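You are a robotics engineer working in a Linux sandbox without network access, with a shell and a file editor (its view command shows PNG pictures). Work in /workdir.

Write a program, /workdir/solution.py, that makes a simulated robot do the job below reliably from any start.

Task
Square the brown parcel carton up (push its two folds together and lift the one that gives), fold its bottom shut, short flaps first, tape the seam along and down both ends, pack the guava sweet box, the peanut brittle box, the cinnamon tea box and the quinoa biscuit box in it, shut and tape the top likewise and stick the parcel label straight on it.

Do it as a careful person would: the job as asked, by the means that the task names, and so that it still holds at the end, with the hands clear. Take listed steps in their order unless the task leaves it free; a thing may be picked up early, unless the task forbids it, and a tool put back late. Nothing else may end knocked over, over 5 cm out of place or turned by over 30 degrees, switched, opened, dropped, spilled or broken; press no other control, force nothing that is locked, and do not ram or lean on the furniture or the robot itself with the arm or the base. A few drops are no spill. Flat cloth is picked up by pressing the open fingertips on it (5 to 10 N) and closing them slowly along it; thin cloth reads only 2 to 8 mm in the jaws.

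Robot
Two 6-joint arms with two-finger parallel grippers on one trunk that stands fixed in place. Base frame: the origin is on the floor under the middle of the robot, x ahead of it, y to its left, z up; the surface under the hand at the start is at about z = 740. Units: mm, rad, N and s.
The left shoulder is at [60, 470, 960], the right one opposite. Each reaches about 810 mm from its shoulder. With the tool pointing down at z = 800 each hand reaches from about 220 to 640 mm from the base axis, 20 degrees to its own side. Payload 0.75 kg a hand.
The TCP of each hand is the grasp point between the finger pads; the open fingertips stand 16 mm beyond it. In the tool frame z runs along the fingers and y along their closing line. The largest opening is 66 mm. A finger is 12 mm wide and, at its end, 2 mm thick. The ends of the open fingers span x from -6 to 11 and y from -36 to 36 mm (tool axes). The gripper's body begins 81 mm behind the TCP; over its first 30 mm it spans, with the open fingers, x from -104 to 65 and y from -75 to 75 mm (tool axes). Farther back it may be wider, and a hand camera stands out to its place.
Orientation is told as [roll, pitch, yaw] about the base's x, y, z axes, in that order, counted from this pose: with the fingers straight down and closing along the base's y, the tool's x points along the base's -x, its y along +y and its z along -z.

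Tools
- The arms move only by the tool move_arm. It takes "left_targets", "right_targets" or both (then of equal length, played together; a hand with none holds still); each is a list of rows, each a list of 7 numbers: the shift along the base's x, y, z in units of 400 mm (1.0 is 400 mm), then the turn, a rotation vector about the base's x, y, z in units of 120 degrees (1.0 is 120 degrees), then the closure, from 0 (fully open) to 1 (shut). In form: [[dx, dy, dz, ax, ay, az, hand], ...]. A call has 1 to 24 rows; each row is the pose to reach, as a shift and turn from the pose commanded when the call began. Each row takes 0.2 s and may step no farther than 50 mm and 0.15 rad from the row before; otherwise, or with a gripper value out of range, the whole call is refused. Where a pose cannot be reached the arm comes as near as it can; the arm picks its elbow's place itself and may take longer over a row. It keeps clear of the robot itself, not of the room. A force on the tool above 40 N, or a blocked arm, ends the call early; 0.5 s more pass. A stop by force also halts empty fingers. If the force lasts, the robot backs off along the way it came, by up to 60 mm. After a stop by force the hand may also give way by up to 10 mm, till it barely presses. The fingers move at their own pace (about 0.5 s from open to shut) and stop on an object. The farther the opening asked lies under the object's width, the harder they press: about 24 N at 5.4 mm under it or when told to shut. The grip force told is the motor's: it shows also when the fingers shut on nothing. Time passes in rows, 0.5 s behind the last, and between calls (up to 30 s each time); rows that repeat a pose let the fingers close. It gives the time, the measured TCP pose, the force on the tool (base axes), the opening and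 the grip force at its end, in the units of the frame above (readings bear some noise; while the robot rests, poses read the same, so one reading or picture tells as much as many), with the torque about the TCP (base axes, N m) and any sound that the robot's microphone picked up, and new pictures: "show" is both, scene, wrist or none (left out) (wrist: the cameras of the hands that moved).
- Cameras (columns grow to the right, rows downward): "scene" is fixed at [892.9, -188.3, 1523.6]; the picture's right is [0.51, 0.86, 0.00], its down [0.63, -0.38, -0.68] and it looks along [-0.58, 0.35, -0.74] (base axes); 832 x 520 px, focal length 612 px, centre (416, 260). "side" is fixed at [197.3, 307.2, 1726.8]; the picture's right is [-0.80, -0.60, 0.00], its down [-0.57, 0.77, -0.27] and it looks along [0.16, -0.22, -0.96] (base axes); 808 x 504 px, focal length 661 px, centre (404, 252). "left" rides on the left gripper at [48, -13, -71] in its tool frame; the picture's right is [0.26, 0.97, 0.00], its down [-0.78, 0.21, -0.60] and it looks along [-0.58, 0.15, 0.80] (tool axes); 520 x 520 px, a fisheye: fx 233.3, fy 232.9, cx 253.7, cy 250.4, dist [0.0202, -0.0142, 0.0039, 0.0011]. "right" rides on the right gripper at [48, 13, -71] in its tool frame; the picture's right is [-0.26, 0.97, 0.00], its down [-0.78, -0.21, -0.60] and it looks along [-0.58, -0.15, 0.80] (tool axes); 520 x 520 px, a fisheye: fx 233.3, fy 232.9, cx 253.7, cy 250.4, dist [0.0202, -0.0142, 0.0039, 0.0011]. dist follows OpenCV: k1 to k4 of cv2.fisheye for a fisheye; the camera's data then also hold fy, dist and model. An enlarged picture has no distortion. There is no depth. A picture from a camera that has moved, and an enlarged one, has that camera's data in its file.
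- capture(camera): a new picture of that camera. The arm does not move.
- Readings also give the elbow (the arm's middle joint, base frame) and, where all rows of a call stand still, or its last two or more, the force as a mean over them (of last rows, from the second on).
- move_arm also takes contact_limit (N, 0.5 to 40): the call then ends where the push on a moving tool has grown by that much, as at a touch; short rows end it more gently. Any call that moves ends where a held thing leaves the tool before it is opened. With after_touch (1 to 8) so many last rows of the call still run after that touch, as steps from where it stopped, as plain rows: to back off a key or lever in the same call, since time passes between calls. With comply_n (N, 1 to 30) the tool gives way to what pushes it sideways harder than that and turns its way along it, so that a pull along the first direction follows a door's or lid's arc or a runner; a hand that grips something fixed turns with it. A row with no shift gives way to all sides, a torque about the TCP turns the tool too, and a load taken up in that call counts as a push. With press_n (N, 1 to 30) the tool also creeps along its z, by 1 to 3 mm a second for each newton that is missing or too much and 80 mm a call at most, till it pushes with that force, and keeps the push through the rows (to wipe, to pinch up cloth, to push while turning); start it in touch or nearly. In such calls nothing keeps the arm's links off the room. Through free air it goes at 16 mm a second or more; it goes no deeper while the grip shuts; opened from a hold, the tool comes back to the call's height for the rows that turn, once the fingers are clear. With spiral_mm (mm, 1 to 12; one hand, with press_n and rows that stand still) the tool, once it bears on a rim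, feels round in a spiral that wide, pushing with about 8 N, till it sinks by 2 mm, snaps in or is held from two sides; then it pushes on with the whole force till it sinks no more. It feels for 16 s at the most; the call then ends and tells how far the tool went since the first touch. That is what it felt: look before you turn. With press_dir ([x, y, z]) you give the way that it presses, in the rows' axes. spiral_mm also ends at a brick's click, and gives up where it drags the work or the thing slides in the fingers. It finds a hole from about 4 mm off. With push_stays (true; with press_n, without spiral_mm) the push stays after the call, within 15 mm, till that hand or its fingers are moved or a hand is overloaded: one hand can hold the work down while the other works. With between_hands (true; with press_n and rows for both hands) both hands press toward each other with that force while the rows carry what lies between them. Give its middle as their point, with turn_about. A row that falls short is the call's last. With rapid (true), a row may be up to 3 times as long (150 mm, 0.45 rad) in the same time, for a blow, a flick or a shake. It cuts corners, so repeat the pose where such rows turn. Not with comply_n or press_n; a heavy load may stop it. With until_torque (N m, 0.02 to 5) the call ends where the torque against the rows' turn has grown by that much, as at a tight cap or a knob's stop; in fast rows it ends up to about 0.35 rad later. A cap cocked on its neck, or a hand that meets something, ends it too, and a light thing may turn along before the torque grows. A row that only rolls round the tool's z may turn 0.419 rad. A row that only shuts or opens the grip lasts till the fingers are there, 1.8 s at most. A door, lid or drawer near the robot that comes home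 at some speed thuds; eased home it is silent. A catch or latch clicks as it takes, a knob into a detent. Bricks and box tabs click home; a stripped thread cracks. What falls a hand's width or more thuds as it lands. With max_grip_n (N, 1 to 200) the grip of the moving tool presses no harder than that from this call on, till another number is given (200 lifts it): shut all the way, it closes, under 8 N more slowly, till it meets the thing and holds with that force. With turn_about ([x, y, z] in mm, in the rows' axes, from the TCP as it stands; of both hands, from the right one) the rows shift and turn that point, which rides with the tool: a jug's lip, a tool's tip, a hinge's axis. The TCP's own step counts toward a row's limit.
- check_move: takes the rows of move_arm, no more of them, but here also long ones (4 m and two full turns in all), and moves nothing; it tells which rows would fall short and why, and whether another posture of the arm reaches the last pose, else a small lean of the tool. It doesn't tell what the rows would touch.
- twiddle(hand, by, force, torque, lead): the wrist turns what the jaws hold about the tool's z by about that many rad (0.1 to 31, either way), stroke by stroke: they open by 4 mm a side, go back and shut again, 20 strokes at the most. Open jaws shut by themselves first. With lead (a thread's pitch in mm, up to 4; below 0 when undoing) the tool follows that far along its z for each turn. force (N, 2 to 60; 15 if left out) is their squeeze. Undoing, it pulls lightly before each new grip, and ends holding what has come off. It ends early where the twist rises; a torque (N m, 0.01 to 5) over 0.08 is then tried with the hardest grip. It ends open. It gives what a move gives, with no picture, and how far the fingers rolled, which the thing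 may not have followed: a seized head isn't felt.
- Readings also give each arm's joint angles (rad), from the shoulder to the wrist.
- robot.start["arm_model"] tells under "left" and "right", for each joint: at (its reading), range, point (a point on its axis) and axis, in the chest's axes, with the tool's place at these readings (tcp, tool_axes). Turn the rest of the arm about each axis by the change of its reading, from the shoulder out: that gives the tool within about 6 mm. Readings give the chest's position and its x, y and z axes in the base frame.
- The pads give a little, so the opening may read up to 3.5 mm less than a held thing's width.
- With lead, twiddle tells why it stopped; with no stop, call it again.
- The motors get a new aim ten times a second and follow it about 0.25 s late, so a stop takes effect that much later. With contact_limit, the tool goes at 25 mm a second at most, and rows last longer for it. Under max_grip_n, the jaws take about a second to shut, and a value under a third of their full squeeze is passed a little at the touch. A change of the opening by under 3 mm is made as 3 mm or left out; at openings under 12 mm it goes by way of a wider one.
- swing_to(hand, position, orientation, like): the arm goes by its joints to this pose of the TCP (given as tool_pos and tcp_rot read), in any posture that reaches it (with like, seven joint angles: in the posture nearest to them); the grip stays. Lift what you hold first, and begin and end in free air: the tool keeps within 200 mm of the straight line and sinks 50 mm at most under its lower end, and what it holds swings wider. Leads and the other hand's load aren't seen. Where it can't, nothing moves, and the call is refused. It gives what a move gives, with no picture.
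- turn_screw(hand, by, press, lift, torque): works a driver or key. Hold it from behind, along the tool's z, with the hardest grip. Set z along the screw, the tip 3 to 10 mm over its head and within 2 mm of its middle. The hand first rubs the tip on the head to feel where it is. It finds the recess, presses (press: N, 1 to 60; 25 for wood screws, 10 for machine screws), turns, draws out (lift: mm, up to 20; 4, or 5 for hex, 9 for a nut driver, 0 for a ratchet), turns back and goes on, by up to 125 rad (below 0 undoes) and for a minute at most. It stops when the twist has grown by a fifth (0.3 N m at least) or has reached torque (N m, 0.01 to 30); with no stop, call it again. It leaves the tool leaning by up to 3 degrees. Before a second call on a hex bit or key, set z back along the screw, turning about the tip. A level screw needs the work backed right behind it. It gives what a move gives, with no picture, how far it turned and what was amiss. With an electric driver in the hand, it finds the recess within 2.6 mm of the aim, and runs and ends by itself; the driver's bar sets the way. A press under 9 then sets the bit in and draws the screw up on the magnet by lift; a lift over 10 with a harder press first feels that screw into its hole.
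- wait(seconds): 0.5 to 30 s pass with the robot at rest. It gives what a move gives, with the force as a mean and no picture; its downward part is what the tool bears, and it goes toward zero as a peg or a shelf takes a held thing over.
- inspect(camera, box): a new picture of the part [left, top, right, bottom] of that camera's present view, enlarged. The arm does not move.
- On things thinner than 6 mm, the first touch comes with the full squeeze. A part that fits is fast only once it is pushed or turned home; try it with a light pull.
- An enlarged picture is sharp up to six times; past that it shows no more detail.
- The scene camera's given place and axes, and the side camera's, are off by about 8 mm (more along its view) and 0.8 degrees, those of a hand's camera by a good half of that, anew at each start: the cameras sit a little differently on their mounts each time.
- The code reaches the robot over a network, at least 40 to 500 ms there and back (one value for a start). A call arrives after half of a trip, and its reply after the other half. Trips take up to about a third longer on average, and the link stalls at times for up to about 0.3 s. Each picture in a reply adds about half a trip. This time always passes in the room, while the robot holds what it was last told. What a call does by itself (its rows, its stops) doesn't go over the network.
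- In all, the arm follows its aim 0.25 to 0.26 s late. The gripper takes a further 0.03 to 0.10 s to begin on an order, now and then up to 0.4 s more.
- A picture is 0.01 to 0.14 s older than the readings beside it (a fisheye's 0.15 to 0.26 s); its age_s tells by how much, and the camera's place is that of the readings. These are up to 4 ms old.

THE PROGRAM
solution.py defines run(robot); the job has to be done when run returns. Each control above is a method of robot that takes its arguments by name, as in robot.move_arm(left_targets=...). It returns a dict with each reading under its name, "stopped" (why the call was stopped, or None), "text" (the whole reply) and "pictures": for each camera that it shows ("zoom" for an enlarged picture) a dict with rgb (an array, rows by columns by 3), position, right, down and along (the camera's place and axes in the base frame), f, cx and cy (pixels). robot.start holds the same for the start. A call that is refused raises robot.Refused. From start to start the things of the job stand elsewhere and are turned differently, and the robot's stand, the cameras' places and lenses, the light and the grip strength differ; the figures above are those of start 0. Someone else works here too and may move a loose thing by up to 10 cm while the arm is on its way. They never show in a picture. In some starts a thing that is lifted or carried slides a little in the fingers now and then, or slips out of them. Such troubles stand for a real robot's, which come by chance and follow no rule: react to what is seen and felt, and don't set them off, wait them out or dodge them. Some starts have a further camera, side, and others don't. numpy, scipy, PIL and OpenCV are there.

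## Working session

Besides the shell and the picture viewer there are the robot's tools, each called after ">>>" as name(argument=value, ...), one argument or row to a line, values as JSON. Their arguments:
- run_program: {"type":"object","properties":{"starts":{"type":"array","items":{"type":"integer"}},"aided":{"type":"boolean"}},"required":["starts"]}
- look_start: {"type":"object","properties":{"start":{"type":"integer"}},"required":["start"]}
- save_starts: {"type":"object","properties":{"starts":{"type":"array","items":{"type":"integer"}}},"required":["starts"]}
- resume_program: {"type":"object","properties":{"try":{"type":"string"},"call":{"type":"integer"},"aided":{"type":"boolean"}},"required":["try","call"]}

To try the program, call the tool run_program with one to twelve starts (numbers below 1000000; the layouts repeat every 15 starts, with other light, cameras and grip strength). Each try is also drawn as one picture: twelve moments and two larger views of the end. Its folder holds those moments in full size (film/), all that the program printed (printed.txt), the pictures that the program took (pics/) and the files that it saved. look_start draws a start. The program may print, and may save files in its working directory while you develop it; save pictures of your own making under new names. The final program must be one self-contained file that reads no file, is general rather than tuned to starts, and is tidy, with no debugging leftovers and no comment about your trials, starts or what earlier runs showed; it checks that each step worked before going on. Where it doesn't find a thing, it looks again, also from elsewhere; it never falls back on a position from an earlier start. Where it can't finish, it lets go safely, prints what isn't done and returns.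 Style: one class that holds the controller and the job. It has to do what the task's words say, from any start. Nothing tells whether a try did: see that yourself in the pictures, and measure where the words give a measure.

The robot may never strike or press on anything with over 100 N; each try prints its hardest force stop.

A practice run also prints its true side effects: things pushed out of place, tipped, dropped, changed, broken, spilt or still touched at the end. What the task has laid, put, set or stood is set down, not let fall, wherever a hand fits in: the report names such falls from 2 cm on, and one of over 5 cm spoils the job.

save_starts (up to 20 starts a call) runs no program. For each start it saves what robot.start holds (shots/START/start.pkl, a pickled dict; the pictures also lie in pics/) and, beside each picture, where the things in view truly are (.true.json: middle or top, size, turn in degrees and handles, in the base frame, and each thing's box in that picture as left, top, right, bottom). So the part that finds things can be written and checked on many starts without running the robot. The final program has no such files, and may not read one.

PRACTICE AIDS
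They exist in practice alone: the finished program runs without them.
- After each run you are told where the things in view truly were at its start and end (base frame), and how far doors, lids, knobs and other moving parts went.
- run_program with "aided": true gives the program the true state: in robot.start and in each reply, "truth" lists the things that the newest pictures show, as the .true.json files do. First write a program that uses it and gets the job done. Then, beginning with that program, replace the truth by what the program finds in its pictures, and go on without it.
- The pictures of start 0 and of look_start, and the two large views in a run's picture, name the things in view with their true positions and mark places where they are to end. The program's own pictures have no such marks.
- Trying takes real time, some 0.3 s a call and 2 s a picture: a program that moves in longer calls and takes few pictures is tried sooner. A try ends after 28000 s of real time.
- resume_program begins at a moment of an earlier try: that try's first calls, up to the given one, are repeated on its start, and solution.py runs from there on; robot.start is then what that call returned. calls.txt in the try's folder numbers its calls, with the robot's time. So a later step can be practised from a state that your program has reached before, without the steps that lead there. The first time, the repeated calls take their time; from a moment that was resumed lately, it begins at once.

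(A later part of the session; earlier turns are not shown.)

```bash
cd /workdir; cat src/15_sight.py src/20_survey.py src/60_run.py
```

```text
    # ------------------------------------------------------------------ finding things

    def unhidden(self, view):
        """The rays of a view's pixels in the base frame, and which pixels the arms leave free."""
        if "free" not in view:
            rows, columns = view["rgb"].shape[:2]
            pixels = np.stack(np.meshgrid(np.arange(columns), np.arange(rows)), -1)
            rays = (camera_rays(view, pixels) @ view["R"].T).astype(np.float32)
            free = (np.linalg.norm(pixels - view["centre"], axis=-1) < 1.1 * view["focal"][0])
            for hand, q, grip in view["arms"]:
                for *centre, radius in self.balls(hand, q + self.zero[hand], grip, loaded=hand != view["hand"]):
                    way = centre - view["p"]
                    distance = np.linalg.norm(way)
                    if distance > radius + 22:
                        free &= rays @ way.astype(np.float32) < np.sqrt(distance ** 2 - (radius + 2) ** 2)
            view["rays"], view["free"] = rays, free
        return view["rays"], view["free"]

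    def balance(self, hand, views):
        """Takes a camera's colour cast from the grey table, the coolest of the common colours on it."""
        spots = np.stack(np.meshgrid(np.arange(350, 600, 10.0), np.arange(-500, 800, 10.0), TABLE), -1).reshape(-1, 3)
        colours = []
        for view in views:
            columns, rows = np.clip(project(view, spots), 0, len(view["rgb"]) - 1).astype(int).T
            colours += [c / c.mean() for c in view["rgb"][rows, columns][self.unhidden(view)[1][rows, columns]]
                        if 60 < c.min() and c.max() < 235]
        colours.sort(key=lambda c: c[0] / c[2])
        self.tint[hand] = np.median(colours[len(colours) // 10:len(colours) * 4 // 10], 0)

    def evidence(self, view, colour):
        """For each pixel, how far it speaks for (up to 1) or against (down to -1) a colour; glare says nothing."""
        rgb, free = cv2.GaussianBlur(view["rgb"].astype(np.float32), (0, 0), 0.7), self.unhidden(view)[1]
        if colour is None:
            return np.clip((rgb.min(2) - 225) / 10, -1, 1) * free
        cast = 1 + (self.tint[view["hand"]] - 1) * np.clip((255 - rgb) / 90, 0, 1)
        hue, saturation, value = cv2.split(cv2.cvtColor((rgb / cast).astype(np.float32), cv2.COLOR_RGB2HSV))
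        match = np.minimum((colour[1] - np.abs(wrap(hue - colour[0]))) / 4, (saturation - colour[2]) / 0.1)
        return np.clip(match, np.clip((rgb.min(2) - 220) / 20, -1, 0), 1) * np.clip((value - 20) / 25, 0, 1) * free

    def learn(self, view, faces):
        """The same, from the colours that a view has just inside and just outside the outline of some faces."""
        mask, free = self.silhouette(view, faces), self.unhidden(view)[1]
        depth = cv2.distanceTransform(mask, cv2.DIST_L2, 3) - cv2.distanceTransform(1 - mask, cv2.DIST_L2, 3)
        bins = (np.sqrt(view["rgb"] / 256) * 32).astype(int) @ (1024, 32, 1)
        inside, outside = (ndimage.gaussian_filter(np.bincount(bins[zone & free], minlength=32 ** 3)
                                                   .reshape(32, 32, 32) / (np.sum(zone & free) + 50), 0.7).ravel()
                           for zone in ((depth > 2) & (depth < 40), (depth < -2) & (depth > -18)))
        return ((inside - outside) / (inside + outside + 1e-4))[bins].astype(np.float32) * free

    @staticmethod
    def silhouette(view, faces):
        mask = np.zeros(view["rgb"].shape[:2], np.uint8)
        for face in np.round(16 * np.clip(project(view, faces), -500, 1000)).astype(np.int32):
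            cv2.fillPoly(mask, [face], 1, shift=4)
        return mask

    def agreement(self, views, maps, faces):
        """The evidence inside the silhouettes of some faces."""
        masks = (self.silhouette(view, faces) for view in views)
        return sum(cv2.mean(evidence, mask)[0] * cv2.countNonZero(mask) for evidence, mask in zip(maps, masks))

    def sharpness(self, views, maps, faces):
        """How clearly the outline of some faces shows: 1 at best, 0 or less where it doesn't."""
        contrast, length = 0.0, 150.0
        for view, evidence in zip(views, maps):
            mask, brush = self.silhouette(view, faces), np.ones((9, 9), np.uint8)
            band = 2.0 * mask - cv2.erode(mask, brush) - cv2.dilate(mask, brush)
            contrast, length = contrast + (band * evidence).sum(), length + np.abs(band * evidence).sum()
        return contrast / length

    @staticmethod
    def climb(merit, start, steps, finest):
        """The nearest maximum of a function, by trying steps that are halved in turn."""
        best, steps = (merit(start), start), np.diag(steps)
        while steps[0, 0] >= finest:
            before = best[0]
            for step in steps:
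                best = max([best] + [(merit(x), x) for x in (best[1] + step, best[1] - step)], key=first)
            if best[0] <= before:
                steps = steps / 2
        return best

    def search(self, views, maps, shape, near, radius):
        """The place in a circle at which a shape fits best, as seen from above."""
        cell, reach = 5.0, np.linalg.norm(shape[..., :2], axis=-1).max() + 20
        half, count = int(reach / cell), int((radius + reach) / cell)
        x, y = np.meshgrid(*(c + cell * np.arange(-count, count + 1) for c in near[:2]))
        plane = np.stack([x, y, np.full_like(x, TABLE + shape[..., 2].max())], -1)
        seen = [cv2.remap(evidence, project(view, plane).astype(np.float32), None, cv2.INTER_LINEAR)
                for view, evidence in zip(views, maps)]
        above = sum(seen) / (sum(map(np.abs, seen)) + 0.5)
        allowed, found = np.hypot(x - near[0], y - near[1]) <= radius, []
        for yaw in range(-90, 90, 9):
            template = np.zeros((2 * half + 1,) * 2, np.uint8)
            for face in np.round(placed((0, 0, yaw), shape)[..., :2] / cell + half).astype(np.int32):
                cv2.fillPoly(template, [face], 1)
            ring = cv2.dilate(template, np.ones((7, 7), np.uint8)) - template
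            score = cv2.filter2D(above, -1, template / template.sum() - 0.6 * ring / ring.sum()) - 9 * ~allowed
            found.append((score.max(), x.flat[score.argmax()], y.flat[score.argmax()], yaw))
        return vec(*max(found)[1:])

    def fit(self, views, maps, shapes, starts):
        """Where one of some shapes agrees best with the evidence, and which."""
        return max(((*self.climb(lambda place: self.agreement(views, maps, placed(place, shape)),
                                 start, vec(4, 4, 2), 0.25), index)
                    for index, shape in enumerate(shapes) for start in starts), key=first)[1:]

    def find(self, name, views, shapes, radius=130.0):
        """Finds a thing around its noted place and tells which of some shapes it has; None if it doesn't show."""
        maps, near = [self.evidence(view, COLOURS[name]) for view in views], self.places[name]
        place, index = self.fit(views, maps, shapes, [near, self.search(views, maps, self.shapes[name], near, radius)])
        faces = placed(place, shapes[index])
        self.share = (self.agreement(views, [np.maximum(evidence, 0) for evidence in maps], faces)
                 / (self.agreement(views, [np.abs(evidence) for evidence in maps], faces) + 200))
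        maps = [self.learn(view, faces) for view in views]
        place, index = self.fit(views, maps, shapes, [place])
        self.quality = self.sharpness(views, maps, placed(place, shapes[index]))
        if self.quality < 0.45 or self.share < 0.2:
            return None
        self.note(name, vec(*place[:2], near[2] + wrap(place[2] - near[2], 180)), shapes[index])
        return index

    def note(self, name, place, shape):
        self.places[name], self.shapes[name] = vec(*place), shape
        self.things[name] = [bounds(place, part) for part in BULK.get(name, [shape])]

    def watch(self, hand, target, distance=330.0, way=None, leans=(25, 40, 55, 10)):
        """Takes a hand to where its camera sees a point well."""
        way = bearing(target - self.shoulder(hand)) if way is None else way

        def path(form):
            R = slanted(form[1], way + form[0], 180)
            return [reaching(target - form[2] * R[:, 2], R, CAMERA, grip=OPEN)]

        forms = product((0, 20, -20, 45, -45), leans, (distance, distance + 60))
        self.travel(hand, self.choose(hand, path, forms, 25.0, grip=OPEN, fingers=True))

    def locate(self, name, shapes=None, hands=HANDS):
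        """Looks for a thing, from other sides and farther off if need be, and tells which shape it has."""
        target, near = self.things[name][0].centre, 180 + 0.9 * np.linalg.norm(self.things[name][0].half)
        for swing in (0, 35, -35):
            for h in hands:
                self.watch(h, target, near + 2 * abs(swing), bearing(target - self.shoulder(h)) + swing)
            index = self.find(name, [self.look(h) for h in hands], shapes or [self.shapes[name]], 130 + 4 * abs(swing))
            if index is not None:
                return index
        raise Trouble(f"the {name} cannot be found")

    def confirm(self, name, hands):
        """A last look from close by; raises Trouble if a thing isn't where it was."""
        place, shape, views = self.places[name], self.shapes[name], [self.look(h) for h in hands]
        if self.find(name, views, [shape]) is not None:
            maps = [self.evidence(view, COLOURS[name]) for view in views]
            before, now = placed(place, shape), placed(self.places[name], shape)
            if (np.abs(now - before).max() > 4 + 0.07 * np.abs(shape).max()
                    and self.agreement(views, maps, before) < 0.93 * self.agreement(views, maps, now)):
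                raise Trouble(f"the {name} has moved")
            self.note(name, place, shape)

    # ------------------------------------------------------------------ survey

    def tour(self):
        """Looks at the table with both hands from many sides and calibrates on those pictures."""
        self.move(*(Step(vec(330, -300 * side_of(h), 1040), DOWN, joints=True) for h in HANDS))
        for h in HANDS:
            self.sync(h)
        views = []
        for pair in zip(*TOUR.values()):
            self.move(*(Step(vec(x, y, z), turn(np.cross(heading(way), Z), lean) @ turn(Z, spin) @ DOWN, joints=True)
                        for x, y, z, lean, way, spin in pair), dwell=2)
            views += [self.look(h) for h in HANDS]
        if self.calibrate(views) < 300:
            raise Trouble("the cameras' pictures do not fit together")
        for h in HANDS:
            self.aim[h] = self.aim[h] + self.zero[h]
            self.balance(h, [view for view in views if view["hand"] == h])
        return views

    def survey(self):
        """Finds all things of the job."""
        views = self.tour()
        wanted = [("carton", tube_shape(2), 200, "left"), ("gun", GUN_HANDLE, 500, "left"),
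                  ("label", label_shape(LABEL_HEIGHT), 0, "right")]
        for name, shape, y, hand in wanted + [(name, goods_shape(name, BOARD), -130, "right") for name in GOODS]:
            self.note(name, (440, y, 0), shape)
            if self.find(name, views, [shape], 330) is None:
                self.locate(name, hands=[hand])
        self.keep_off(max(625.0, 15 + placed(self.places["carton"], self.shapes["carton"])[..., 0].max()))
        places = np.array([self.places[name] for name in GOODS])
        yaw = bearing(sum(heading(2 * place[2]) for place in places)) / 2
        self.note("board", (*places[:, :2].mean(0), yaw), block((-110, -85, 0), (110, 85, BOARD)))
        self.table_edge = min(placed(place, self.shapes[name])[..., 0].min() for name, place in self.places.items())
        return True

    def free_space(self, name, place, shape):
        """How far a shape at a place stays from all other things."""
        points = placed(place, shape).reshape(-1, 3)
        return min(distance_to(boxes, points).min() for other, boxes in self.things.items()
                   if other not in (name, "table"))

    # ------------------------------------------------------------------ the job

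    def grasp(self, hand, name, least, most, origin=None, **options):
        self.move(**{hand: Step(grip=SHUT)}, dwell=6, **options)
        if not least <= self.width(hand) <= most:
            raise Trouble(f"the {hand} hand has missed the {name}")
        self.holding[hand] = Held(name, self.width(hand), least, -self.aimed(hand)[1][2], origin)
        if origin:
            self.forget(hand)

    def release(self, hand, grip):
        self.holding.pop(hand, None)
        self.load[hand] = np.zeros((0, 4))
        self.move(**{hand: Step(grip=grip)}, dwell=3, max_grip_n=200)
        self.forget(hand)

    def lose(self, hand):
        """Notes that a thing has fallen from a hand; it is to be looked for under that hand."""
        held, self.load[hand] = self.holding.pop(hand), np.zeros((0, 4))
        self.forget(hand)
        if held.origin:
            self.note(held.name, (*self.pose(hand)[0][:2], self.places[held.name][2]), self.shapes[held.name])

    def put_back(self, hand):
        """Sets what a hand holds down where it was taken."""
        name, width, _, _, (above, grasp) = self.holding[hand]
        self.travel(hand, [above._replace(grip=None), grasp])
        self.move(**{hand: grasp._replace(p=grasp.p + Z, push=0 * Z)}, pace=6, dwell=2)
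        self.release(hand, max(OPEN, 1 - (width + 24) / 66))
        self.move(**{hand: above._replace(grip=None)}, pace=15)
        self.note(name, self.places[name], self.shapes[name])

    def make_way(self, hand):
        self.travel(hand, [Step(vec(300, -400 * side_of(hand), 1100), DOWN, None if hand in self.holding else OPEN)])

    def withdraw(self):
        """After a mishap: the hands go back the way they came, and put back what they still hold."""
        if self.has("left", "gun"):
            self.put_back("left")
        trail, self.trail = self.trail, []
        self.holding = {h: held for h, held in self.holding.items() if held.origin or held.name == "label"}
        for rows in reversed(trail):
            for h, path in rows.items():
                grips = np.minimum.accumulate([self.grip[h]] + [self.grip[h] if h in self.holding else grip
                                                                for _, grip, _ in path[::-1]])
                rows[h] = [(q, grip, push) for (q, _, push), grip in zip(path[::-1], grips[1:])]
            self.play_all({h: path + path[-1:] * 2 for h, path in rows.items()}, {})
        self.trail = []
        for h, held in list(self.holding.items()):
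            if held.origin:
                self.put_back(h)

    def until(self, step, tries):
        """Repeats a step till it tells that its work is done."""
        reason, mishaps, upset = "it does not come out right", 0, False
        while tries > 0 and mishaps < 7:
            try:
                if upset:
                    self.withdraw()
                upset = False
                if step():
                    return
                tries -= 1
            except Trouble as trouble:
                reason, mishaps, upset = str(trouble), mishaps + 1, True
                self.mishap()
        raise Trouble(reason)

    def mishap(self):
        pass

    def steps(self):
        """What has to be done, the step that does it and how often that may be taken."""
        def shut(end):
            return [(f"fold the {end}'s short flaps", self.fold_short, 6),
                    *((f"crease the {end}'s {h} flap", lambda h=h: self.crease_short(h), 3) for h in HANDS),
                    (f"fold the {end}'s long flaps", self.fold_long, 6), (f"tape the {end}", self.tape, 5)]

        return [("find the things", self.survey, 2), ("square the carton", self.square, 10),
                ("stand it bottom up", lambda: self.stand_up(tube_shape(84), INVERTED, STATION), 5), *shut("bottom"),
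                ("lay it on its side", self.tip_over, 4),
                ("stand it upright", lambda: self.stand_up(tube_shape(90, 179.0), UPRIGHT, PACKING), 5),
                *((f"pack the {name}", lambda name=name: self.pack(name), 8) for name in GOODS), *shut("top"),
                ("stick the label on", self.stick_label, 3)]

    def work(self):
        steps = self.steps()
        for done, (_, step, tries) in enumerate(steps):
            try:
                self.until(step, tries)
            except Trouble as trouble:
                print(f"Stopped, since {trouble}. Not done:", "; ".join(what for what, *_ in steps[done:]))
                break
        self.finish()

    def finish(self):
        """Lets go of what is still held and takes the hands clear."""
        for ending in (self.withdraw, lambda: self.make_way("left"), lambda: self.make_way("right")):
            with suppress(Trouble):
                ending()


def run(robot):
    ParcelPacker(robot).work()
```

```bash
cd /workdir; cat src/30_carton.py
```

```text
    # ------------------------------------------------------------------ squaring and turning the carton

    def touch(self, point, R, push=None, grip=None, spot=TIP, place=None):
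        """A waypoint that is told in the carton's frame, with heights from its rim."""
        place = self.places["carton"] if place is None else place
        M = turn(Z, place[2])
        return reaching(placed(place, point + self.rim * Z), M @ R, spot, grip=grip,
                        push=None if push is None else M @ push)

    def square(self):
        """Brings the flat carton to where both hands get at its folds, and opens it. Tells whether it is square."""
        angles = (*range(2, 30, 3), *range(32, 99, 6)) if self.squeezed else (2,)
        angle = angles[self.locate("carton", [tube_shape(a) for a in angles])]
        if angle > 78:
            return True
        place, shape = self.places["carton"], self.shapes["carton"]

        def room(hand, spot, beat=-3.0):
            gap, forms = 10 + 3 * side_of(hand), product((0, -30, 30), (90, -90))
            poses = [(angle, 0, gap, 55), (angle, 0, gap, -8 * (hand == "right")),
                     *((more, 0) for more in (30, 55, 90, 140) if more > angle)]
            return self.roomiest(hand, lambda form: [self.at_fold(hand, form, spot, *pose) for pose in poses], forms,
                                 12.0, beat, skip=("carton", "table", *HANDS), grip=SHUT, fingers=True)

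        def inboard(spot):
            """How far the folds stay from the table's edge, and the carton from the robot."""
            return min(spot[0] - 190 * abs(np.sin(np.radians(spot[2]))) - self.table_edge + 12, (spot[0] - 365) / 3)

        rooms, forms = zip(*(room(h, place) for h in HANDS))
        best = min(*rooms, inboard(place)) + 3, None
        if angle < 16 and best[0] < 10:
            spots = np.array(list(product(range(385, 461, 15), range(170, 320, 10), (-33, -25, -15, -5, 5, 15))), float)
            for spot in spots[np.argsort(np.linalg.norm((spots - place) * vec(1, 1, 4), axis=1))]:
                sweep = (place + (spot - place) * f for f in (0.5, 0.75, 1))
                score = min(12, inboard(spot), *(self.free_space("carton", there, shape) + 5 for there in sweep))
                for h in HANDS:
                    score = min(score, room(h, spot, best[0])[0]) if score > best[0] else score
                best = max(best, (score, spot), key=first)
        if best[1] is not None:
            self.slide(best[1])
        elif None in forms:
            raise Trouble("the hands have no room at the carton's folds")
        else:
            self.push_folds(angle, forms)
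        return False

    def slide(self, goal):
        """Slides the flat carton between two fingertips to a place, or part of the way if they have no room for more."""
        place = self.places["carton"]

        def path(hand, share, x, form):
            inward, steps = side_of(hand) * Y, []
            for f, gap, up, force in ((0, 10, 70, 0), (0, 9, 8, 0), (0, 7, 0, 0), (0, -3, 0, 0), (0, 0, 0, 6), (0.33, 0, 0, 6),
                                      (0.67, 0, 0, 6), (1, 0, 0, 6), (1, 0, 0, 0), (1, 8, 2, 0), (1, 10, 70, 0)):
                now = place + (goal - place) * f * share
                steps.append(self.touch(vec(x, 0, up + 4 + 1.5 * side_of(hand)) - (186 + gap) * inward,
                                        turn(Z, -now[2]) @ slanted(*form), force * inward, SHUT, place=now))
            return steps

        best = -3.0, None, None
        for share, x in product((1, 0.5), (-15, -55, -95)):
            found = [self.roomiest(h, lambda form: path(h, share, x, form),
                                   product((28, 15, 42, 56), side_of(h) * vec(90, 60, 30, 0), (180, 135, 225, 90, 270, 0)),
                                   skip=("carton", *HANDS), grip=SHUT) for h in HANDS]
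            room = min(map(first, found))
            if room > best[0]:
                best = room, share, [path(h, share, x, form) for h, (_, form) in zip(HANDS, found)]
            if room >= 8:
                break
        _, share, paths = best
        if paths is None:
            raise Trouble("the hands have no room to slide the carton")
        for h, steps in zip(HANDS, paths):
            self.travel(h, steps)
        self.confirm("carton", HANDS)
        self.move(*(steps[1] for steps in paths), pace=15)
        self.move(*(steps[2:-1] for steps in paths), pace=7)
        self.move(*(steps[-1] for steps in paths))
        self.note("carton", place + (goal - place) * share, self.shapes["carton"])

    def at_fold(self, hand, form, place, angle, force, gap=0.0, rise=0.0):
        """The waypoint at which a hand's fingertips press on its fold, with the walls at an angle (degrees).
        They meet it at the very crease, or the flat carton would lock; as it opens, it hangs from the right one.
        Past the square the left fold is lifted. Form is the hand's skew and roll."""
        wall, skew = min(angle, 90), form[0] * np.interp(angle, (30, 80), (1, 0))
        c, s = np.cos(np.radians(wall)), np.sin(np.radians(wall))
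        gap += abs(skew) / 20
        lift = np.interp(angle, (20, 45, 95, 120), (0, 6, 6, 1))
        left, right = vec(0, 112 + 75 * c + gap, 0.5), vec(0, -112 - 75 * c - gap + lift / 3, 3.8 + 150 * s + lift)
        left = vec(0, -108, 4) + turn(X, angle - wall) @ (left - vec(0, -108, 4))
        way, shift = unit(right - left), vec(0, DRIFT * (c - 1), rise)
        if hand == "left":
            R = slanted(np.interp(angle, (40, 85), (32, 45)), skew - 90, -form[1])
            return self.touch(left + shift, R, force * (way if angle > 90 else -Y), SHUT, place=place)
        return self.touch(right + shift, slanted(28 + 0.42 * wall, skew + 90, form[1]), -force * way, SHUT, place=place)

    def push_folds(self, start, forms):
        """Pushes the two folds together, lifts the right one, and bends on so far that the walls spring back square."""
        place = self.places["carton"] - 6 * heading(self.places["carton"][2] + 90)

        def way(hand, *poses):
            return [self.at_fold(hand, forms[hand == "right"], place, max(angle, start), *more) for angle, *more in poses]

        def both(*poses, **options):
            self.move(*(way(h, *poses) for h in HANDS), **options)

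        for h, gap in zip(HANDS, (13, 7)):
            self.travel(h, way(h, (2, 0, gap, 55), (2, 0), (30, 0), (55, 0), (90, 0), (140, 0)))
        self.confirm("carton", HANDS)
        self.squeezed = True
        if start == 2:
            self.feel_table("right", *way("right", (2, 0, 7, 20), (2, 0, 7, -8.3)))
        self.settle("right", *way("right", (2, 0, 0, 20), (2, 0)))
        self.move(way("left", (2, 0, 13, 8)), pace=15)
        self.move(way("left", (2, 0, 12), (2, 0, -3)), pace=3, dwell=2)
        if start < 30:
            both((2, 4), (2, 8), dwell=4)
            both((5, 8), (6, 12), (6, 14), (11, 14), pace=2, dwell=1)
        both((20, 12), (30, 9), (45, 7), pace=7, dwell=1)
        if abs((self.lag("left") - self.lag("right")) @ unit(self.pose("left")[0] - self.pose("right")[0]) - 1) > 12:
            raise Trouble("the folds do not give")
        both((55, 7), (65, 6), (75, 6), (90, 5), pace=7, dwell=1)
        both((100, 6), (110, 6), pace=7, dwell=1)
        both((120, 6), (130, 6), (140, 6), pace=7, dwell=2)
        both((130, 5), (120, 4), (110, 3), (100, 3), (90, 2), pace=7, dwell=1)
        both((90, 0, 25), (90, 0, 35, 50), pace=10)
        self.note("carton", place - DRIFT * heading(place[2] + 90), tube_shape(84))

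    def raising(self, place, rim, goal):
        """The waypoints with which the left hand stands the lying carton up."""
        pinch, middle = vec(-71.5, -6 * (rim == INVERTED), 155), placed(place, 79 * Z)

        def path(form):
            R = tool_axes(heading(form[0]), y=form[1] * Z)
            steps = [self.touch(pinch - back * R[:, 2] + up * Z, turn(heading(form[0] + 90), 9) @ R, grip=OPEN, place=place)
                     for back, up in ((66 / R[0, 2], 17), (25, 16), (0, 0))]
            level = self.touch(pinch, R, place=place)
            for f, up in ((0, 25), (0.2, 22), (0.4, 22), (0.6, 22), (0.8, 22), (1, 18), (1, -1)):
                now, tilt = place + (goal - place) * f, np.radians(90 * f)
                M = turn(Z, now[2]) @ turn(Y, 90 * f) @ turn(Z, -place[2])
                centre = placed(now, (up + (rim - 50.5) * np.sin(tilt) + 79 * np.cos(tilt)) * Z)
                steps.append(Step(centre + M @ (level.p - middle), M @ level.R))
            return steps + [Step(steps[-1].p - 95 * steps[-1].R[:, 2], steps[-1].R)]

        return self.choose("left", path, product((25, 35, 15, 0, -15, 45), (1, -1)), skip=("carton", "right"))

    def stand_up(self, lying, rim, goal):
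        """Takes the lying carton by its upper near flap and stands it on its far end. Tells whether it stands."""
        standing = standing_shape(rim, 0, 0, 0, 0)
        if self.locate("carton", [lying, standing]) == 1:
            self.rim = rim
            return True
        self.rim = 0.0
        steps = self.raising(self.places["carton"], rim, goal)
        self.make_way("right")
        self.travel("left", steps)
        self.confirm("carton", ["left"])
        self.move(steps[1:3], pace=15, dwell=2)
        self.grasp("left", "carton", 1.0, 9.0)
        self.move(steps[3], pace=6)
        self.move(steps[4:-2], pace=20, dwell=2)
        self.move(steps[-2], pace=5, dwell=2)
        self.release("left", 0.6)
        self.move(steps[-1])
        self.note("carton", goal, standing)
        return False

    def tip_over(self):
        """Lays the inverted carton on its side, open end near, between both hands. Tells whether it lies."""
        lying = tube_shape(90, 179.0)
        if self.locate("carton", [standing_shape(INVERTED, 90, 90, 90, 90), lying]) == 1:
            return True

        def path(hand, form):
            inward, steps = side_of(hand) * Y, []
            for tilt, up, gap, force in ((0, 30, 30, 0), (0, 0, 8, 0), (0, 0, 0, 9), (0, 15, 0, 9), (15, 15, 0, 9),
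                                         (30, 15, 0, 9), (45, 15, 0, 9), (60, 15, 0, 9), (75, 15, 0, 9), (90, 15, 0, 9),
                                         (90, -2, 0, 9), (90, 0, 3, 0), (90, 20, 30, 0)):
                height = up + 126.5 * np.cos(np.radians(tilt)) + 79 * np.sin(np.radians(tilt)) - INVERTED
                side = turn(Y, tilt + form[1]) @ -Z
                R = tool_axes(inward - side * np.tan(np.radians(form[0])), x=side)
                point = height * Z + turn(Y, tilt) @ vec(-44, 0, 15) - (114 + gap + form[0] / 10) * inward
                steps.append(self.touch(point, R, force * inward, 0.3, FINGERTIP * Z))
            return steps

        paths = []
        for h in HANDS:
            forms = product((0, 12), range(-45, 315, 30))
            paths.append(self.choose(h, lambda form: path(h, form), forms, skip=("carton", *HANDS), grip=0.3))
            self.travel(h, paths[-1])
        for part, pace in ((slice(1, 2), 15), (slice(2, 3), 3), (slice(3, 4), 6), (slice(4, 10), 12), (slice(10, 11), 5),
                           (slice(11, 12), 3), (slice(12, 13), 15)):
            self.move(*(steps[part] for steps in paths), pace=pace, spin=0.08, dwell=1)
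        self.note("carton", self.places["carton"], lying)
        return False

    def shift_carton(self, goal, flap):
        """Slides the standing carton to a place by a flap that stands up."""
        place, shape, out = self.places["carton"], self.shapes["carton"], vec(*FLAPS[flap], 0)
        pinch = out * vec(77, 112, 0) + 26 * Z
        way = turn(Z, -place[2]) @ vec(*(goal - place)[:2], 0)
        drag = (0.7 + 0.5 * len(self.packed)) * unit(way)

        def path(form):
            R, M = tool_axes(leaning(np.cross(Z, out), form[0]), y=form[1] * out), turn(Z, goal[2] - place[2])
            return [self.touch(pinch - 85 * R[:, 2], R, grip=0.4), self.touch(pinch, R),
                    self.touch(way + M @ pinch, M @ R, drag), self.touch(way + M @ (pinch - 85 * R[:, 2]), M @ R)]

        steps = self.choose("left", path, product((0, -20, 20), (1, -1)), skip=("carton", "right"))
        self.travel("left", steps)
        self.move(steps[1], pace=12, dwell=1)
        self.grasp("left", "carton", 1.0, 6.0)
        self.move([Step(push=steps[2].push), steps[2], Step(push=0 * Z)], pace=8, spin=0.05, dwell=1)
        self.release("left", 0.4)
        self.move(steps[3])
        self.note("carton", goal, shape)

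    # ------------------------------------------------------------------ flaps

    def on(self, flap, angle, radius, R, off=1.0, along=0.0, force=0.0, down=0.0, grip=SHUT):
        """The waypoint at which the fingertips push on a flap."""
        point, normal = on_flap(flap, angle, radius, along)
        return self.touch(point + off * normal, R, -force * normal - down * Z, grip)

    def centred(self, goal, flap):
        """Tells whether the standing carton is at a place; slides it there if not."""
        off = self.places["carton"] - goal
        if np.linalg.norm(off[:2]) < 12 and abs(off[2]) < 5:
            return True
        self.shift_carton(goal, flap)
        return False

    def fold_short(self):
        """Folds both short flaps in, each against the other's push; spread fingertips keep the carton from skewing.
        Tells whether they are folded."""
        states = ((0, 0), (45, 45), (45, 0), (0, 45))
        state = states[self.locate("carton", [standing_shape(self.rim, *angles, 0, 0) for angles in states])]
        if all(state):
            return True
        if not self.centred(STATION, "near" if state[0] else "left"):
            return False
        arc = [(angle, radius - angle / 30, 1, 2 + angle / 45) for angle, radius, _ in FLAP_ARC]
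        arc = [(0, 62, 25, 0), (0, 62, 5, 0), *arc, (50, 50, 2, 0), (30, 80, 30, 0), (0, 110, 25, 0)]
        paths = [[self.on(h, angle, radius, slanted(max(80 - angle, 60), 90 * side_of(h), 0), off, force=force, grip=0.15)
                  for angle, radius, off, force in arc] for h in HANDS]
        for h, steps in zip(HANDS, paths):
            self.travel(h, steps)
        self.move(*(steps[1:3] for steps in paths), pace=5, dwell=1)
        self.move(*(steps[3:-3] for steps in paths), pace=5, spin=0.06, dwell=2)
        self.move(*(steps[-3:] for steps in paths), pace=15)
        self.note("carton", self.places["carton"], standing_shape(self.rim, 45, 45, 0, 0))
        return False

    def crease_short(self, flap):
        """Bends a short flap on into the carton, so that it stays low: one finger pushes it, the other backs the wall."""
        self.locate("carton")
        self.make_way("right")
        steps = [self.touch(vec(35, (width / 2 - outer) * side_of(flap), up), slanted(18, 0, 180), -force * Z, 1 - width / 66)
                 for outer, width, up, force in ((125, 55, 105, 0), (125, 55, 52, 0), (123, 55, -11, 3), (118, 55, -18, 4),
                                                 (116, 47, -25, 5), (115, 39, -30, 5), (114, 31, -34, 5))]
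        self.travel("left", steps)
        self.move(steps[1], pace=20)
        self.move(steps[2], pace=7, dwell=1)
        if self.lag("left")[2] > 6:
            raise Trouble("a finger has come down on the rim")
        self.move(steps[3:], pace=6, dwell=3)
        bent = self.lag("left")[2] < 10 and self.width("left") < 38
        self.move([steps[3], steps[2], steps[0]], pace=12)
        angles = (SHORT_REST, 45 if flap == "left" else SHORT_REST)
        self.note("carton", self.places["carton"], standing_shape(self.rim, *angles, 0, 0))
        return bent

    def push_flap(self, hand, arc, share, down):
        """One hand follows a flap's arc, while the other presses down and bears a share of the push."""
        for step in arc:
            self.move(**{hand: step, HANDS[hand == "left"]: Step(push=-share * step.push * vec(1, 1, 0) - down * Z)}, pace=6)
            if np.linalg.norm(self.lag(hand)) > 22:
                raise Trouble("a long flap is jammed")

    def bending(self, angle, force=0.0, down=0.0, back=0.0, grip=None):
        """The waypoint at which the right hand has the near flap by its corner."""
        (point, normal), R = on_flap("near", angle, 56, -80), turn(Y, angle) @ slanted(78, 90, 0)
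        return self.touch(point - 2 * normal - back * R[:, 2], R, force * X - down * Z, grip)

    def fold_long(self):
        """Folds the long flaps over the short ones, which the open left fingers hold down at first.
        The near one is led by its corner and pressed toward the table meanwhile, or the carton would tip."""
        states = ((0, 0), (0, 36), (LONG_REST, 36), (LONG_REST, LONG_REST))
        shapes = [standing_shape(self.rim, SHORT_REST, SHORT_REST, *angles) for angles in states]
        far_angle, near_angle = states[self.locate("carton", shapes)]
        if near_angle == LONG_REST:
            return True
        if not far_angle and not self.centred(STATION, "far" if near_angle else "near"):
            return False
        upright, near, far = slanted(4, 0, 180), slanted(63, 60, 0), slanted(38, -114, 225)
        wedge = [self.touch(vec(47, 0, -16) - back * upright[:, 2], upright, -force * Z, grip)
                 for back, force, grip in ((125, 0, OPEN), (40, 0, OPEN), (0, 4, OPEN), (0, 0, 0.3), (125, 0, 0.3))]
        bend = [self.bending(*how) for how in BEND_ARC if how[0] >= near_angle]
        near_arc = [self.on("near", angle, radius, near, 3, -62, force) for angle, radius, force in FLAP_ARC[4:]]
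        far_arc = [self.on("far", angle, radius, far, 1, -35, force, 1) for angle, radius, force in FLAP_ARC if angle >= far_angle]
        if not near_angle:
            self.travel("left", wedge)
        self.travel("right", [self.bending(near_angle, back=70, grip=0.45), *bend])
        if not near_angle:
            self.move(wedge[1])
            self.move(wedge[2], pace=5, dwell=2)
        self.move(right=self.bending(near_angle), pace=12, dwell=1)
        self.grasp("right", "flap", 1.0, 9.0)
        self.push_flap("right", bend, 0.0, 4 * (not near_angle))
        self.note("carton", self.places["carton"], shapes[1 + bool(far_angle)])
        if not near_angle:
            self.move(wedge[3], dwell=2)
            self.move(wedge[4], pace=15)
        self.travel("left", [self.on("far", far_angle, 104, far, 14, -35), *far_arc])
        self.move([self.on("far", far_angle, radius, far, off, -35) for radius, off in ((70, 18), (62, 7))], pace=12)
        self.push_flap("left", far_arc, 1.0, 8)
        self.move(Step(push=-10 * Z), self.bending(38), pace=6, dwell=1)
        self.release("right", 0.6)
        self.move(right=self.bending(38, back=70), pace=15)
        self.travel("right", [self.on("near", 36, 58, near, 48, -62), *near_arc])
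        self.move(right=self.on("near", 36, 58, near, 12, -62), pace=12)
        self.push_flap("right", near_arc, 0.5, 10)
        self.move(Step(push=-6 * Z), Step(push=-6 * Z), dwell=2)
        self.move(*([self.on(flap, 50, 52, R, 2, along), self.on(flap, 45, 70, R, 45, along)]
                    for flap, R, along in (("far", far, -35), ("near", near, -62))), pace=10)
        self.note("carton", self.places["carton"], shapes[-1])
        return False
```

```bash
cd /workdir; cat src/40_tape.py src/50_pack.py
```

```text
    # ------------------------------------------------------------------ tape

    def taped(self):
        """Looks at the seam from both ends and tells whether tape covers it and runs down both."""
        shapes = [standing_shape(self.rim, 90, 90, angle, angle) for angle in (90, LONG_REST)]
        if self.locate("carton", shapes) == 1:
            return False
        place, top, ends = self.places["carton"], [], []
        for h in HANDS:
            end = -side_of(h)
            self.watch(h, placed(place, vec(0, 70 * end, self.rim)), 270, place[2] - 90 * end, (45, 58))
            view = self.look(h)
            top.append(self.tape_shows(view, [(y, 2) for y in range(-100, 101, 10)]))
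            ends.append(self.tape_shows(view, [(114 * end, -z) for z in (10, 18, 26, 34)]))
        return bool(np.any(top, axis=0).all() and np.all(ends))

    def tape_shows(self, view, spots):
        """For some spots of the seam, whether a band there is deeper in colour than the card, or glares."""
        points = np.array([[[x, y, self.rim + z] for x in range(-60, 61, 6)] for y, z in spots], float)
        pixels = project(view, placed(self.places["carton"], points)).astype(np.float32)
        red, _, blue = cv2.remap(view["rgb"], pixels, None, cv2.INTER_LINEAR).astype(float).transpose(2, 0, 1)
        depth = np.log((red + 8) / (blue + 8))
        depth -= np.median(np.c_[depth[:, :4], depth[:, -4:]], axis=1)[:, None]
        self.bands = np.minimum(np.abs(depth[:, 8:10].mean(1)), np.abs(depth[:, 11:13].mean(1)))
        return self.bands > 0.1

    def take_gun(self):
        """Takes the gun by its handle; it droops till the handle's end rests on the gripper."""
        def path(form):
            place = self.places["gun"]
            return [Step(placed(place, GUN_GRASP + up * Z), slanted(form[1], place[2] + form[0], 0)) for up in (85, 0)]

        self.locate("gun", hands=["left"])
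        forms = product((0, 4, -4, 8, -8), (42, 34, 50, 26))
        above, grasp = self.choose("left", path, forms, 10.0, skip=("gun",))
        self.travel("left", [above._replace(grip=0.2), grasp])
        self.confirm("gun", ["left"])
        self.move(grasp, pace=12, dwell=2)
        self.grasp("left", "gun", 16, 27, (above, grasp))
        self.hold, self.holding["left"] = GUN_HOLD, self.holding["left"]._replace(down=unit((-0.15, 0, 1)))
        origin, axes = gun_in_hand(self.hold)
        self.load["left"] = np.c_[origin + GUN_BALLS[:, :3] @ axes.T, GUN_BALLS[:, 3]]
        del self.things["gun"]
        self.move(above._replace(push=GUN_WEIGHT * Z), pace=12)

    def see_gun(self):
        """Sees by its red hub how the gun sits in the hand."""
        view = self.look("left")
        red, (p, R) = self.evidence(view, COLOURS["gun"]), view["tool"]
        hub = np.array([[GUN_HUB + 37.5 * heading(degrees) for degrees in range(0, 360, 15)]])

        def merit(hold):
            origin, axes = gun_in_hand(hold)
            return (self.agreement([view], [red], p + (origin + hub @ axes.T) @ R.T)
                    - 40 * np.sum(((hold - GUN_HOLD) / vec(12, 3, 4, 5)) ** 2))

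        self.quality, self.hold = self.climb(merit, self.hold, vec(4, 2, 2, 2), 0.25)
        if self.quality < 2000:
            raise Trouble("the tape gun has shifted in the hand")

    def roll(self, y, z, slant, force=0.0, normal=Z):
        """The waypoint that has the gun's roller over the seam, its handle slanted to the left by some degrees."""
        origin, axes = gun_in_hand(self.hold)
        gun = turn(Y, np.interp(slant, (-24, -12), (-4, 0))) @ turn(X, -slant) @ np.stack([-Z, -Y, -X], 1)
        return self.touch(vec(0, y, z), gun @ axes.T, GUN_WEIGHT * Z - force * normal, spot=origin + axes @ GUN_ROLLER)

    def tape(self):
        """Runs one strip from the left end over the seam to the right end. Tells whether the tape is on."""
        if self.taped():
            return True
        self.take_gun()
        self.travel("left", [self.roll(200, 70, 30), self.roll(124, -48, 85), self.roll(0, 14, 10), self.roll(-134, -46, -24)])
        self.see_gun()
        self.tape_left()
        self.tape_right()
        self.put_back("left")
        return False

    def lift_off(self):
        """The right hand, which has held the top down, lets go."""
        p = self.aimed("right")[0]
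        self.move(right=[Step(p + 15 * Z, push=0 * Z), Step(p + vec(-15, -35, 55))], pace=12)

    def tape_left(self):
        """The right hand holds both flaps down; the roller runs up the left end and on to the middle."""
        hold = vec(0, -58, 2)
        down = [self.touch(hold + vec(0, back, up), slanted(lean, 90, 0), -force * Z, grip)
                for back, up, lean, force, grip in ((-20, 95, 58, 0, 0.05), (-10, 54, 60, 0, 0.05), (-8, 35, 62, 2, 0.05),
                                                    (-4, 18, 64, 4, 0.2), (0, 0, 66, 18, 0.3))]
        self.travel("right", down)
        self.move(right=down[1], pace=15)
        self.move(right=down[2:], pace=6, dwell=2)
        if self.lag("right")[2] > 12:
            raise Trouble("the flaps do not go down")
        self.move([self.roll(175, 0, 60), self.roll(145, -46, 85)], pace=20, dwell=1)
        self.see_gun()
        backing = 4 * heading(self.places["carton"][2] + 90) - 18 * Z
        self.move([self.roll(128, -46, 85), self.roll(123, -46, 85, 7, Y)], [Step(), Step(push=backing)], pace=4, dwell=2)
        self.move(self.roll(123, 0, 85, 7, Y), pace=4, dwell=1)
        self.move([self.roll(134, 4, 85), self.roll(128, 24, 60), self.roll(102, 24, 30)], Step(push=-12 * Z), pace=12, dwell=1)
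        self.move(self.roll(102, 14, 30, 6), pace=4, dwell=2)
        self.move([self.roll(70, 14, 10, 6), self.roll(18, 14, 10, 6)], pace=8, spin=0.06, dwell=1)
        self.note("carton", self.places["carton"], standing_shape(self.rim, 90, 90, 90, 90))
        self.lift_off()

    def tape_right(self):
        """The right hand holds the near flap; the roller runs on along the seam, then up the right end."""
        def twist():
            return vec(*self.reading["left_wrist_torque"]) @ self.pose("left")[1][:, 2]

        hold, R = vec(-58, -75, 2), slanted(58, 48, 20)
        down = [self.touch(hold + vec(back, back, up), R, -force * Z, 0.7)
                for back, up, force in ((-15, 50, 0), (0, 12, 0), (0, 0, 12))]
        self.travel("right", down)
        self.move(right=down[1:], pace=7, dwell=2)
        self.move(self.roll(-102, 14, 10, 6), pace=8, dwell=2)
        self.move([self.roll(-104, 26, 5), self.roll(-135, 22, -12)], pace=8, dwell=1)
        self.see_gun()
        self.move([self.roll(-140, -13, -24), self.roll(-134, -46, -24)], pace=12, dwell=1)
        free, y = twist(), -110.0
        self.move(self.roll(y, -46, -24, 8, -Y), pace=3, dwell=1)
        for z in (-46, -46, -34, -22, -10, 0):
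            y += np.clip(3.5 * (5 - (free - twist()) / 0.1), -4, 6)
            self.move(self.roll(y, z, -24, 8, -Y), pace=3, dwell=1)
        self.move([self.roll(-132, 2, -24), self.roll(-122, 30, -10)], pace=6)
        self.move([self.roll(-40, 50, 5), self.roll(120, 70, 20), self.roll(220, 70, 25)], pace=20)
        self.lift_off()

    # ------------------------------------------------------------------ packing

    @staticmethod
    def by_box(box, form, up=0.0, aside=0 * Z, grip=None):
        """The waypoint at which a hand holds a box: form is its lean, the end it faces and its shift from the middle."""
        lean, end, shift = form
        along, top = end * box.axes[:, 0], box.axes[:, 2]
        R = tool_axes(along * np.tan(np.radians(lean)) - top, x=along)
        return reaching(box.centre - shift * along + (box.half[2] - 20) * top + up * Z + aside, R, FINGERTIP * Z, grip=grip)

    def box_at(self, name, place):
        foot = BOARD * (distance_to(self.things["board"], placed(place, Z)) < 0)
        return level_box(placed(place, (foot + GOODS[name][2] / 2) * Z), place[2], GOODS[name])

    def taking(self, name, form, place=None):
        """The waypoints that come down on a box at its place."""
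        box = self.box_at(name, self.places[name] if place is None else place)
        return [self.by_box(box, form, 60, grip=OPEN), self.by_box(box, form)]

    def box_room(self, hand, name, form, place=None):
        return self.room(hand, self.taking(name, form, place), (name, *HANDS), OPEN, True, 0)

    def slot(self, name, form):
        """The waypoints that lower a box, tilted clear of the flaps, into its quarter of the carton."""
        far, left = list(product((1, -1), (1, -1)))[list(GOODS).index(name)]
        place, half = self.places["carton"], vec(*GOODS[name]) / 2
        M = turn(Z, place[2]) @ turn(Y, -21 * far)
        foot = placed(place, vec(19 * far, 48 * left, CARTON_FLOOR))
        box = Box(foot + M @ vec(far * half[1], 0, half[2]), M @ turn(Z, 90 * left), half)
        return [self.by_box(box, (form[0], 1, form[2]), up, out * far * heading(place[2]))
                for up, out in ((205, -10), (140, -10), (105, 5), (85, 5), (55, -4), (35, -4), (12, 0), (-1, 0))]

    def carry(self, hand, name, form, steps):
        """Takes a box and sets it down along some waypoints."""
        before, width = self.places[name], GOODS[name][1]
        self.travel(hand, self.taking(name, form))
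        self.find(name, [self.look(hand)], [self.shapes[name]])
        if np.abs(self.places[name] - before).max() > 18:
            raise Trouble(f"the {name} has moved")
        box, grasp = self.box_at(name, self.places[name]), self.taking(name, form)
        self.move(**{hand: grasp}, pace=12, dwell=2)
        self.grasp(hand, name, width - 7, width + 5, grasp, max_grip_n=8)
        del self.things[name]
        ends = [box.centre + end * (box.half[0] - 20) * box.axes[:, 0] for end in (1, -1)]
        self.load[hand] = np.c_[(ends - grasp[1].p) @ grasp[1].R, (32, 32)]
        self.move(**{hand: self.by_box(box, form, 60)}, pace=15)
        self.travel(hand, steps)
        self.move(**{hand: steps[1:-1]}, pace=12, dwell=1)
        self.move(**{hand: steps[-1]}, pace=4, dwell=2)
        self.release(hand, 1 - (width + 7) / 66)
        self.move(**{hand: [Step(steps[-1].p + 30 * Z), steps[0]]}, pace=15)

    def pack(self, name):
        """Brings a box a step nearer to its place in the carton. Tells whether it is there."""
        finder = "left" if self.places[name][1] > 20 else "right"
        if finder == "left":
            self.locate("carton")
            if not self.centred(PACKING, "left"):
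                return False
        self.make_way(HANDS[finder == "left"])
        self.locate(name, hands=[finder])
        box = self.box_at(name, self.places[name])
        self.note(name, self.places[name], goods_shape(name, box.centre[2] - box.half[2] - TABLE))
        room, form = max((self.box_room("left", name, form), form) for form in PACKING_FORMS)
        if room < 5:
            self.hand_over(name)
            return False
        self.make_way("right")
        self.carry("left", name, form, self.slot(name, form))
        self.packed.append(name)
        self.look("left")
        return True

    def hand_over(self, name):
        """The right hand sets a box down where the left one can take it."""
        spots = [vec(*spot) for spot in product((385, 410), (90, 70, 110, 50), (100, 70, 130))]
        spots = [(max(self.box_room("left", name, form, spot) for form in PACKING_FORMS), spot)
                 for spot in spots if self.free_space(name, spot, goods_shape(name, 0.0)) > 8]
        best = -np.inf, None
        for shift, lean, end in product((0, 16, -16), (0, 15, -15, 28, -28), (1, -1)):
            here = self.box_room("right", name, (lean, end, shift))
            for (fits, spot), other in product(spots, (1, -1)):
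                if min(here, fits, 8) > best[0]:
                    score = min(here, fits, 8, self.box_room("right", name, (lean, other, shift), spot))
                    best = max(best, (score, ((lean, end, shift), spot, (lean, other, shift))), key=first)
        if best[0] < 0:
            raise Trouble(f"neither hand can take the {name}")
        form, spot, last = best[1]
        self.make_way("left")
        self.carry("right", name, form, [self.by_box(self.box_at(name, spot), last, up) for up in (60, 12, -1)])
        self.note(name, spot, goods_shape(name, 0.0))

    # ------------------------------------------------------------------ label

    @staticmethod
    def label_pinch(form, pitch):
        """The tool's orientation in the label's frame: form is the hand, its skew (degrees) and its upper finger."""
        return turn(Y, pitch) @ tool_axes(heading(form[1]), y=form[2] * Z)

    def label_taking(self, form):
        place = self.places["label"]
        R, spot = turn(Z, place[2]) @ self.label_pinch(form, 15), placed(place, vec(-43, 0, LABEL_HEIGHT))
        return ([reaching(spot - back * R[:, 2] + up * Z, R, grip=0.55) for back, up in ((50, 10), (25, 0), (0, 0))]
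                + [reaching(spot - back * heading(place[2]) + up * Z, R) for back, up in ((10, 3), (40, 15), (45, 110))])

    def label_laying(self, form):
        way = side_of(form[0])
        return [self.touch(vec(LABEL_SPOT, way * y, z), turn(Z, 90 * way) @ self.label_pinch(form, pitch))
                for y, z, pitch in ((-27, 90, 15), (-27, 50, 15), (-35, 32, 20), (-40, 17, 26), (-43, 11, 28),
                                    (-85, 10, 28), (-130, 60, 28))]

    def take_label(self):
        """The hand that has more room for it draws the label off its feeder."""
        def room(form):
            return min(20, self.ease(form[0], self.label_laying(form))[0],
                       self.room(form[0], self.label_taking(form), ("label", *HANDS), 0.55)) - 0.3 * abs(form[1])

        self.locate("carton")
        self.make_way("left")
        self.locate("label", hands=["right"])
        self.label_form = form = max(product(HANDS, range(-30, 31, 5), (1, -1)), key=room)
        hand, steps = form[0], self.label_taking(form)
        self.make_way(HANDS[hand == "left"])
        self.travel(hand, steps)
        self.confirm("label", [hand])
        self.move(**{hand: steps[1:3]}, pace=8, dwell=2)
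        self.grasp(hand, "label", -1.0, 4.0)
        self.load[hand] = np.array([[*(self.label_pinch(form, 15).T @ vec(x, y, -0.5 * x)), 25]
                                    for x, y in product((35, 80), (-20, 20))])
        for step, pace in zip(steps[3:], (2, 5, 15)):
            self.move(**{hand: step}, pace=pace)
        self.look(hand)

    def stick_label(self):
        """One hand lays the label on the top, and lets go while the other pins it there."""
        if not any(self.has(h, "label") for h in HANDS):
            self.take_label()
        hand, steps = self.label_form[0], self.label_laying(self.label_form)
        other = HANDS[hand == "left"]
        self.travel(hand, steps)
        self.look(hand)
        self.move(**{hand: steps[1]}, pace=12)
        self.holding.pop(hand)
        self.move(**{hand: steps[2:5]}, pace=3, dwell=2)
        self.load[hand] = np.zeros((0, 4))
        pin = self.pressing(other, vec(LABEL_SPOT, 35 * side_of(hand), 0))
        self.travel(other, pin)
        self.look(other)
        self.move(**{other: pin[1:]}, pace=6, dwell=2)
        self.release(hand, 0.8)
        self.move(**{hand: steps[5]}, pace=3)
        self.move(**{hand: steps[6]}, pace=15)
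        self.move(**{other: [pin[1], pin[0]]}, pace=15)
        self.locate("carton")
        self.make_way("right")
        for x, y in product((23, -23), (45, 0, -45)):
            press = self.pressing("left", vec(LABEL_SPOT + x, y * np.sign(x), 0), 30)
            self.travel("left", press)
            self.move(press[1:], pace=6, dwell=2)
            self.move([press[1], press[0]], pace=15)
        self.locate("carton")
        return True

    def pressing(self, hand, spot, above=50.0):
        """The waypoints with which the shut fingertips press on a spot of the top."""
        def path(form):
            return [self.touch(spot + up * Z, slanted(*form), -force * Z, SHUT) for up, force in ((above, 0), (12, 0), (2, 7))]

        forms = product((15, 35, 55, 62, 68), [side_of(hand) * way for way in (90, 75, 60)], (180, 0, 90, 270))
        return self.choose(hand, path, forms, skip=("carton",), grip=SHUT)
```

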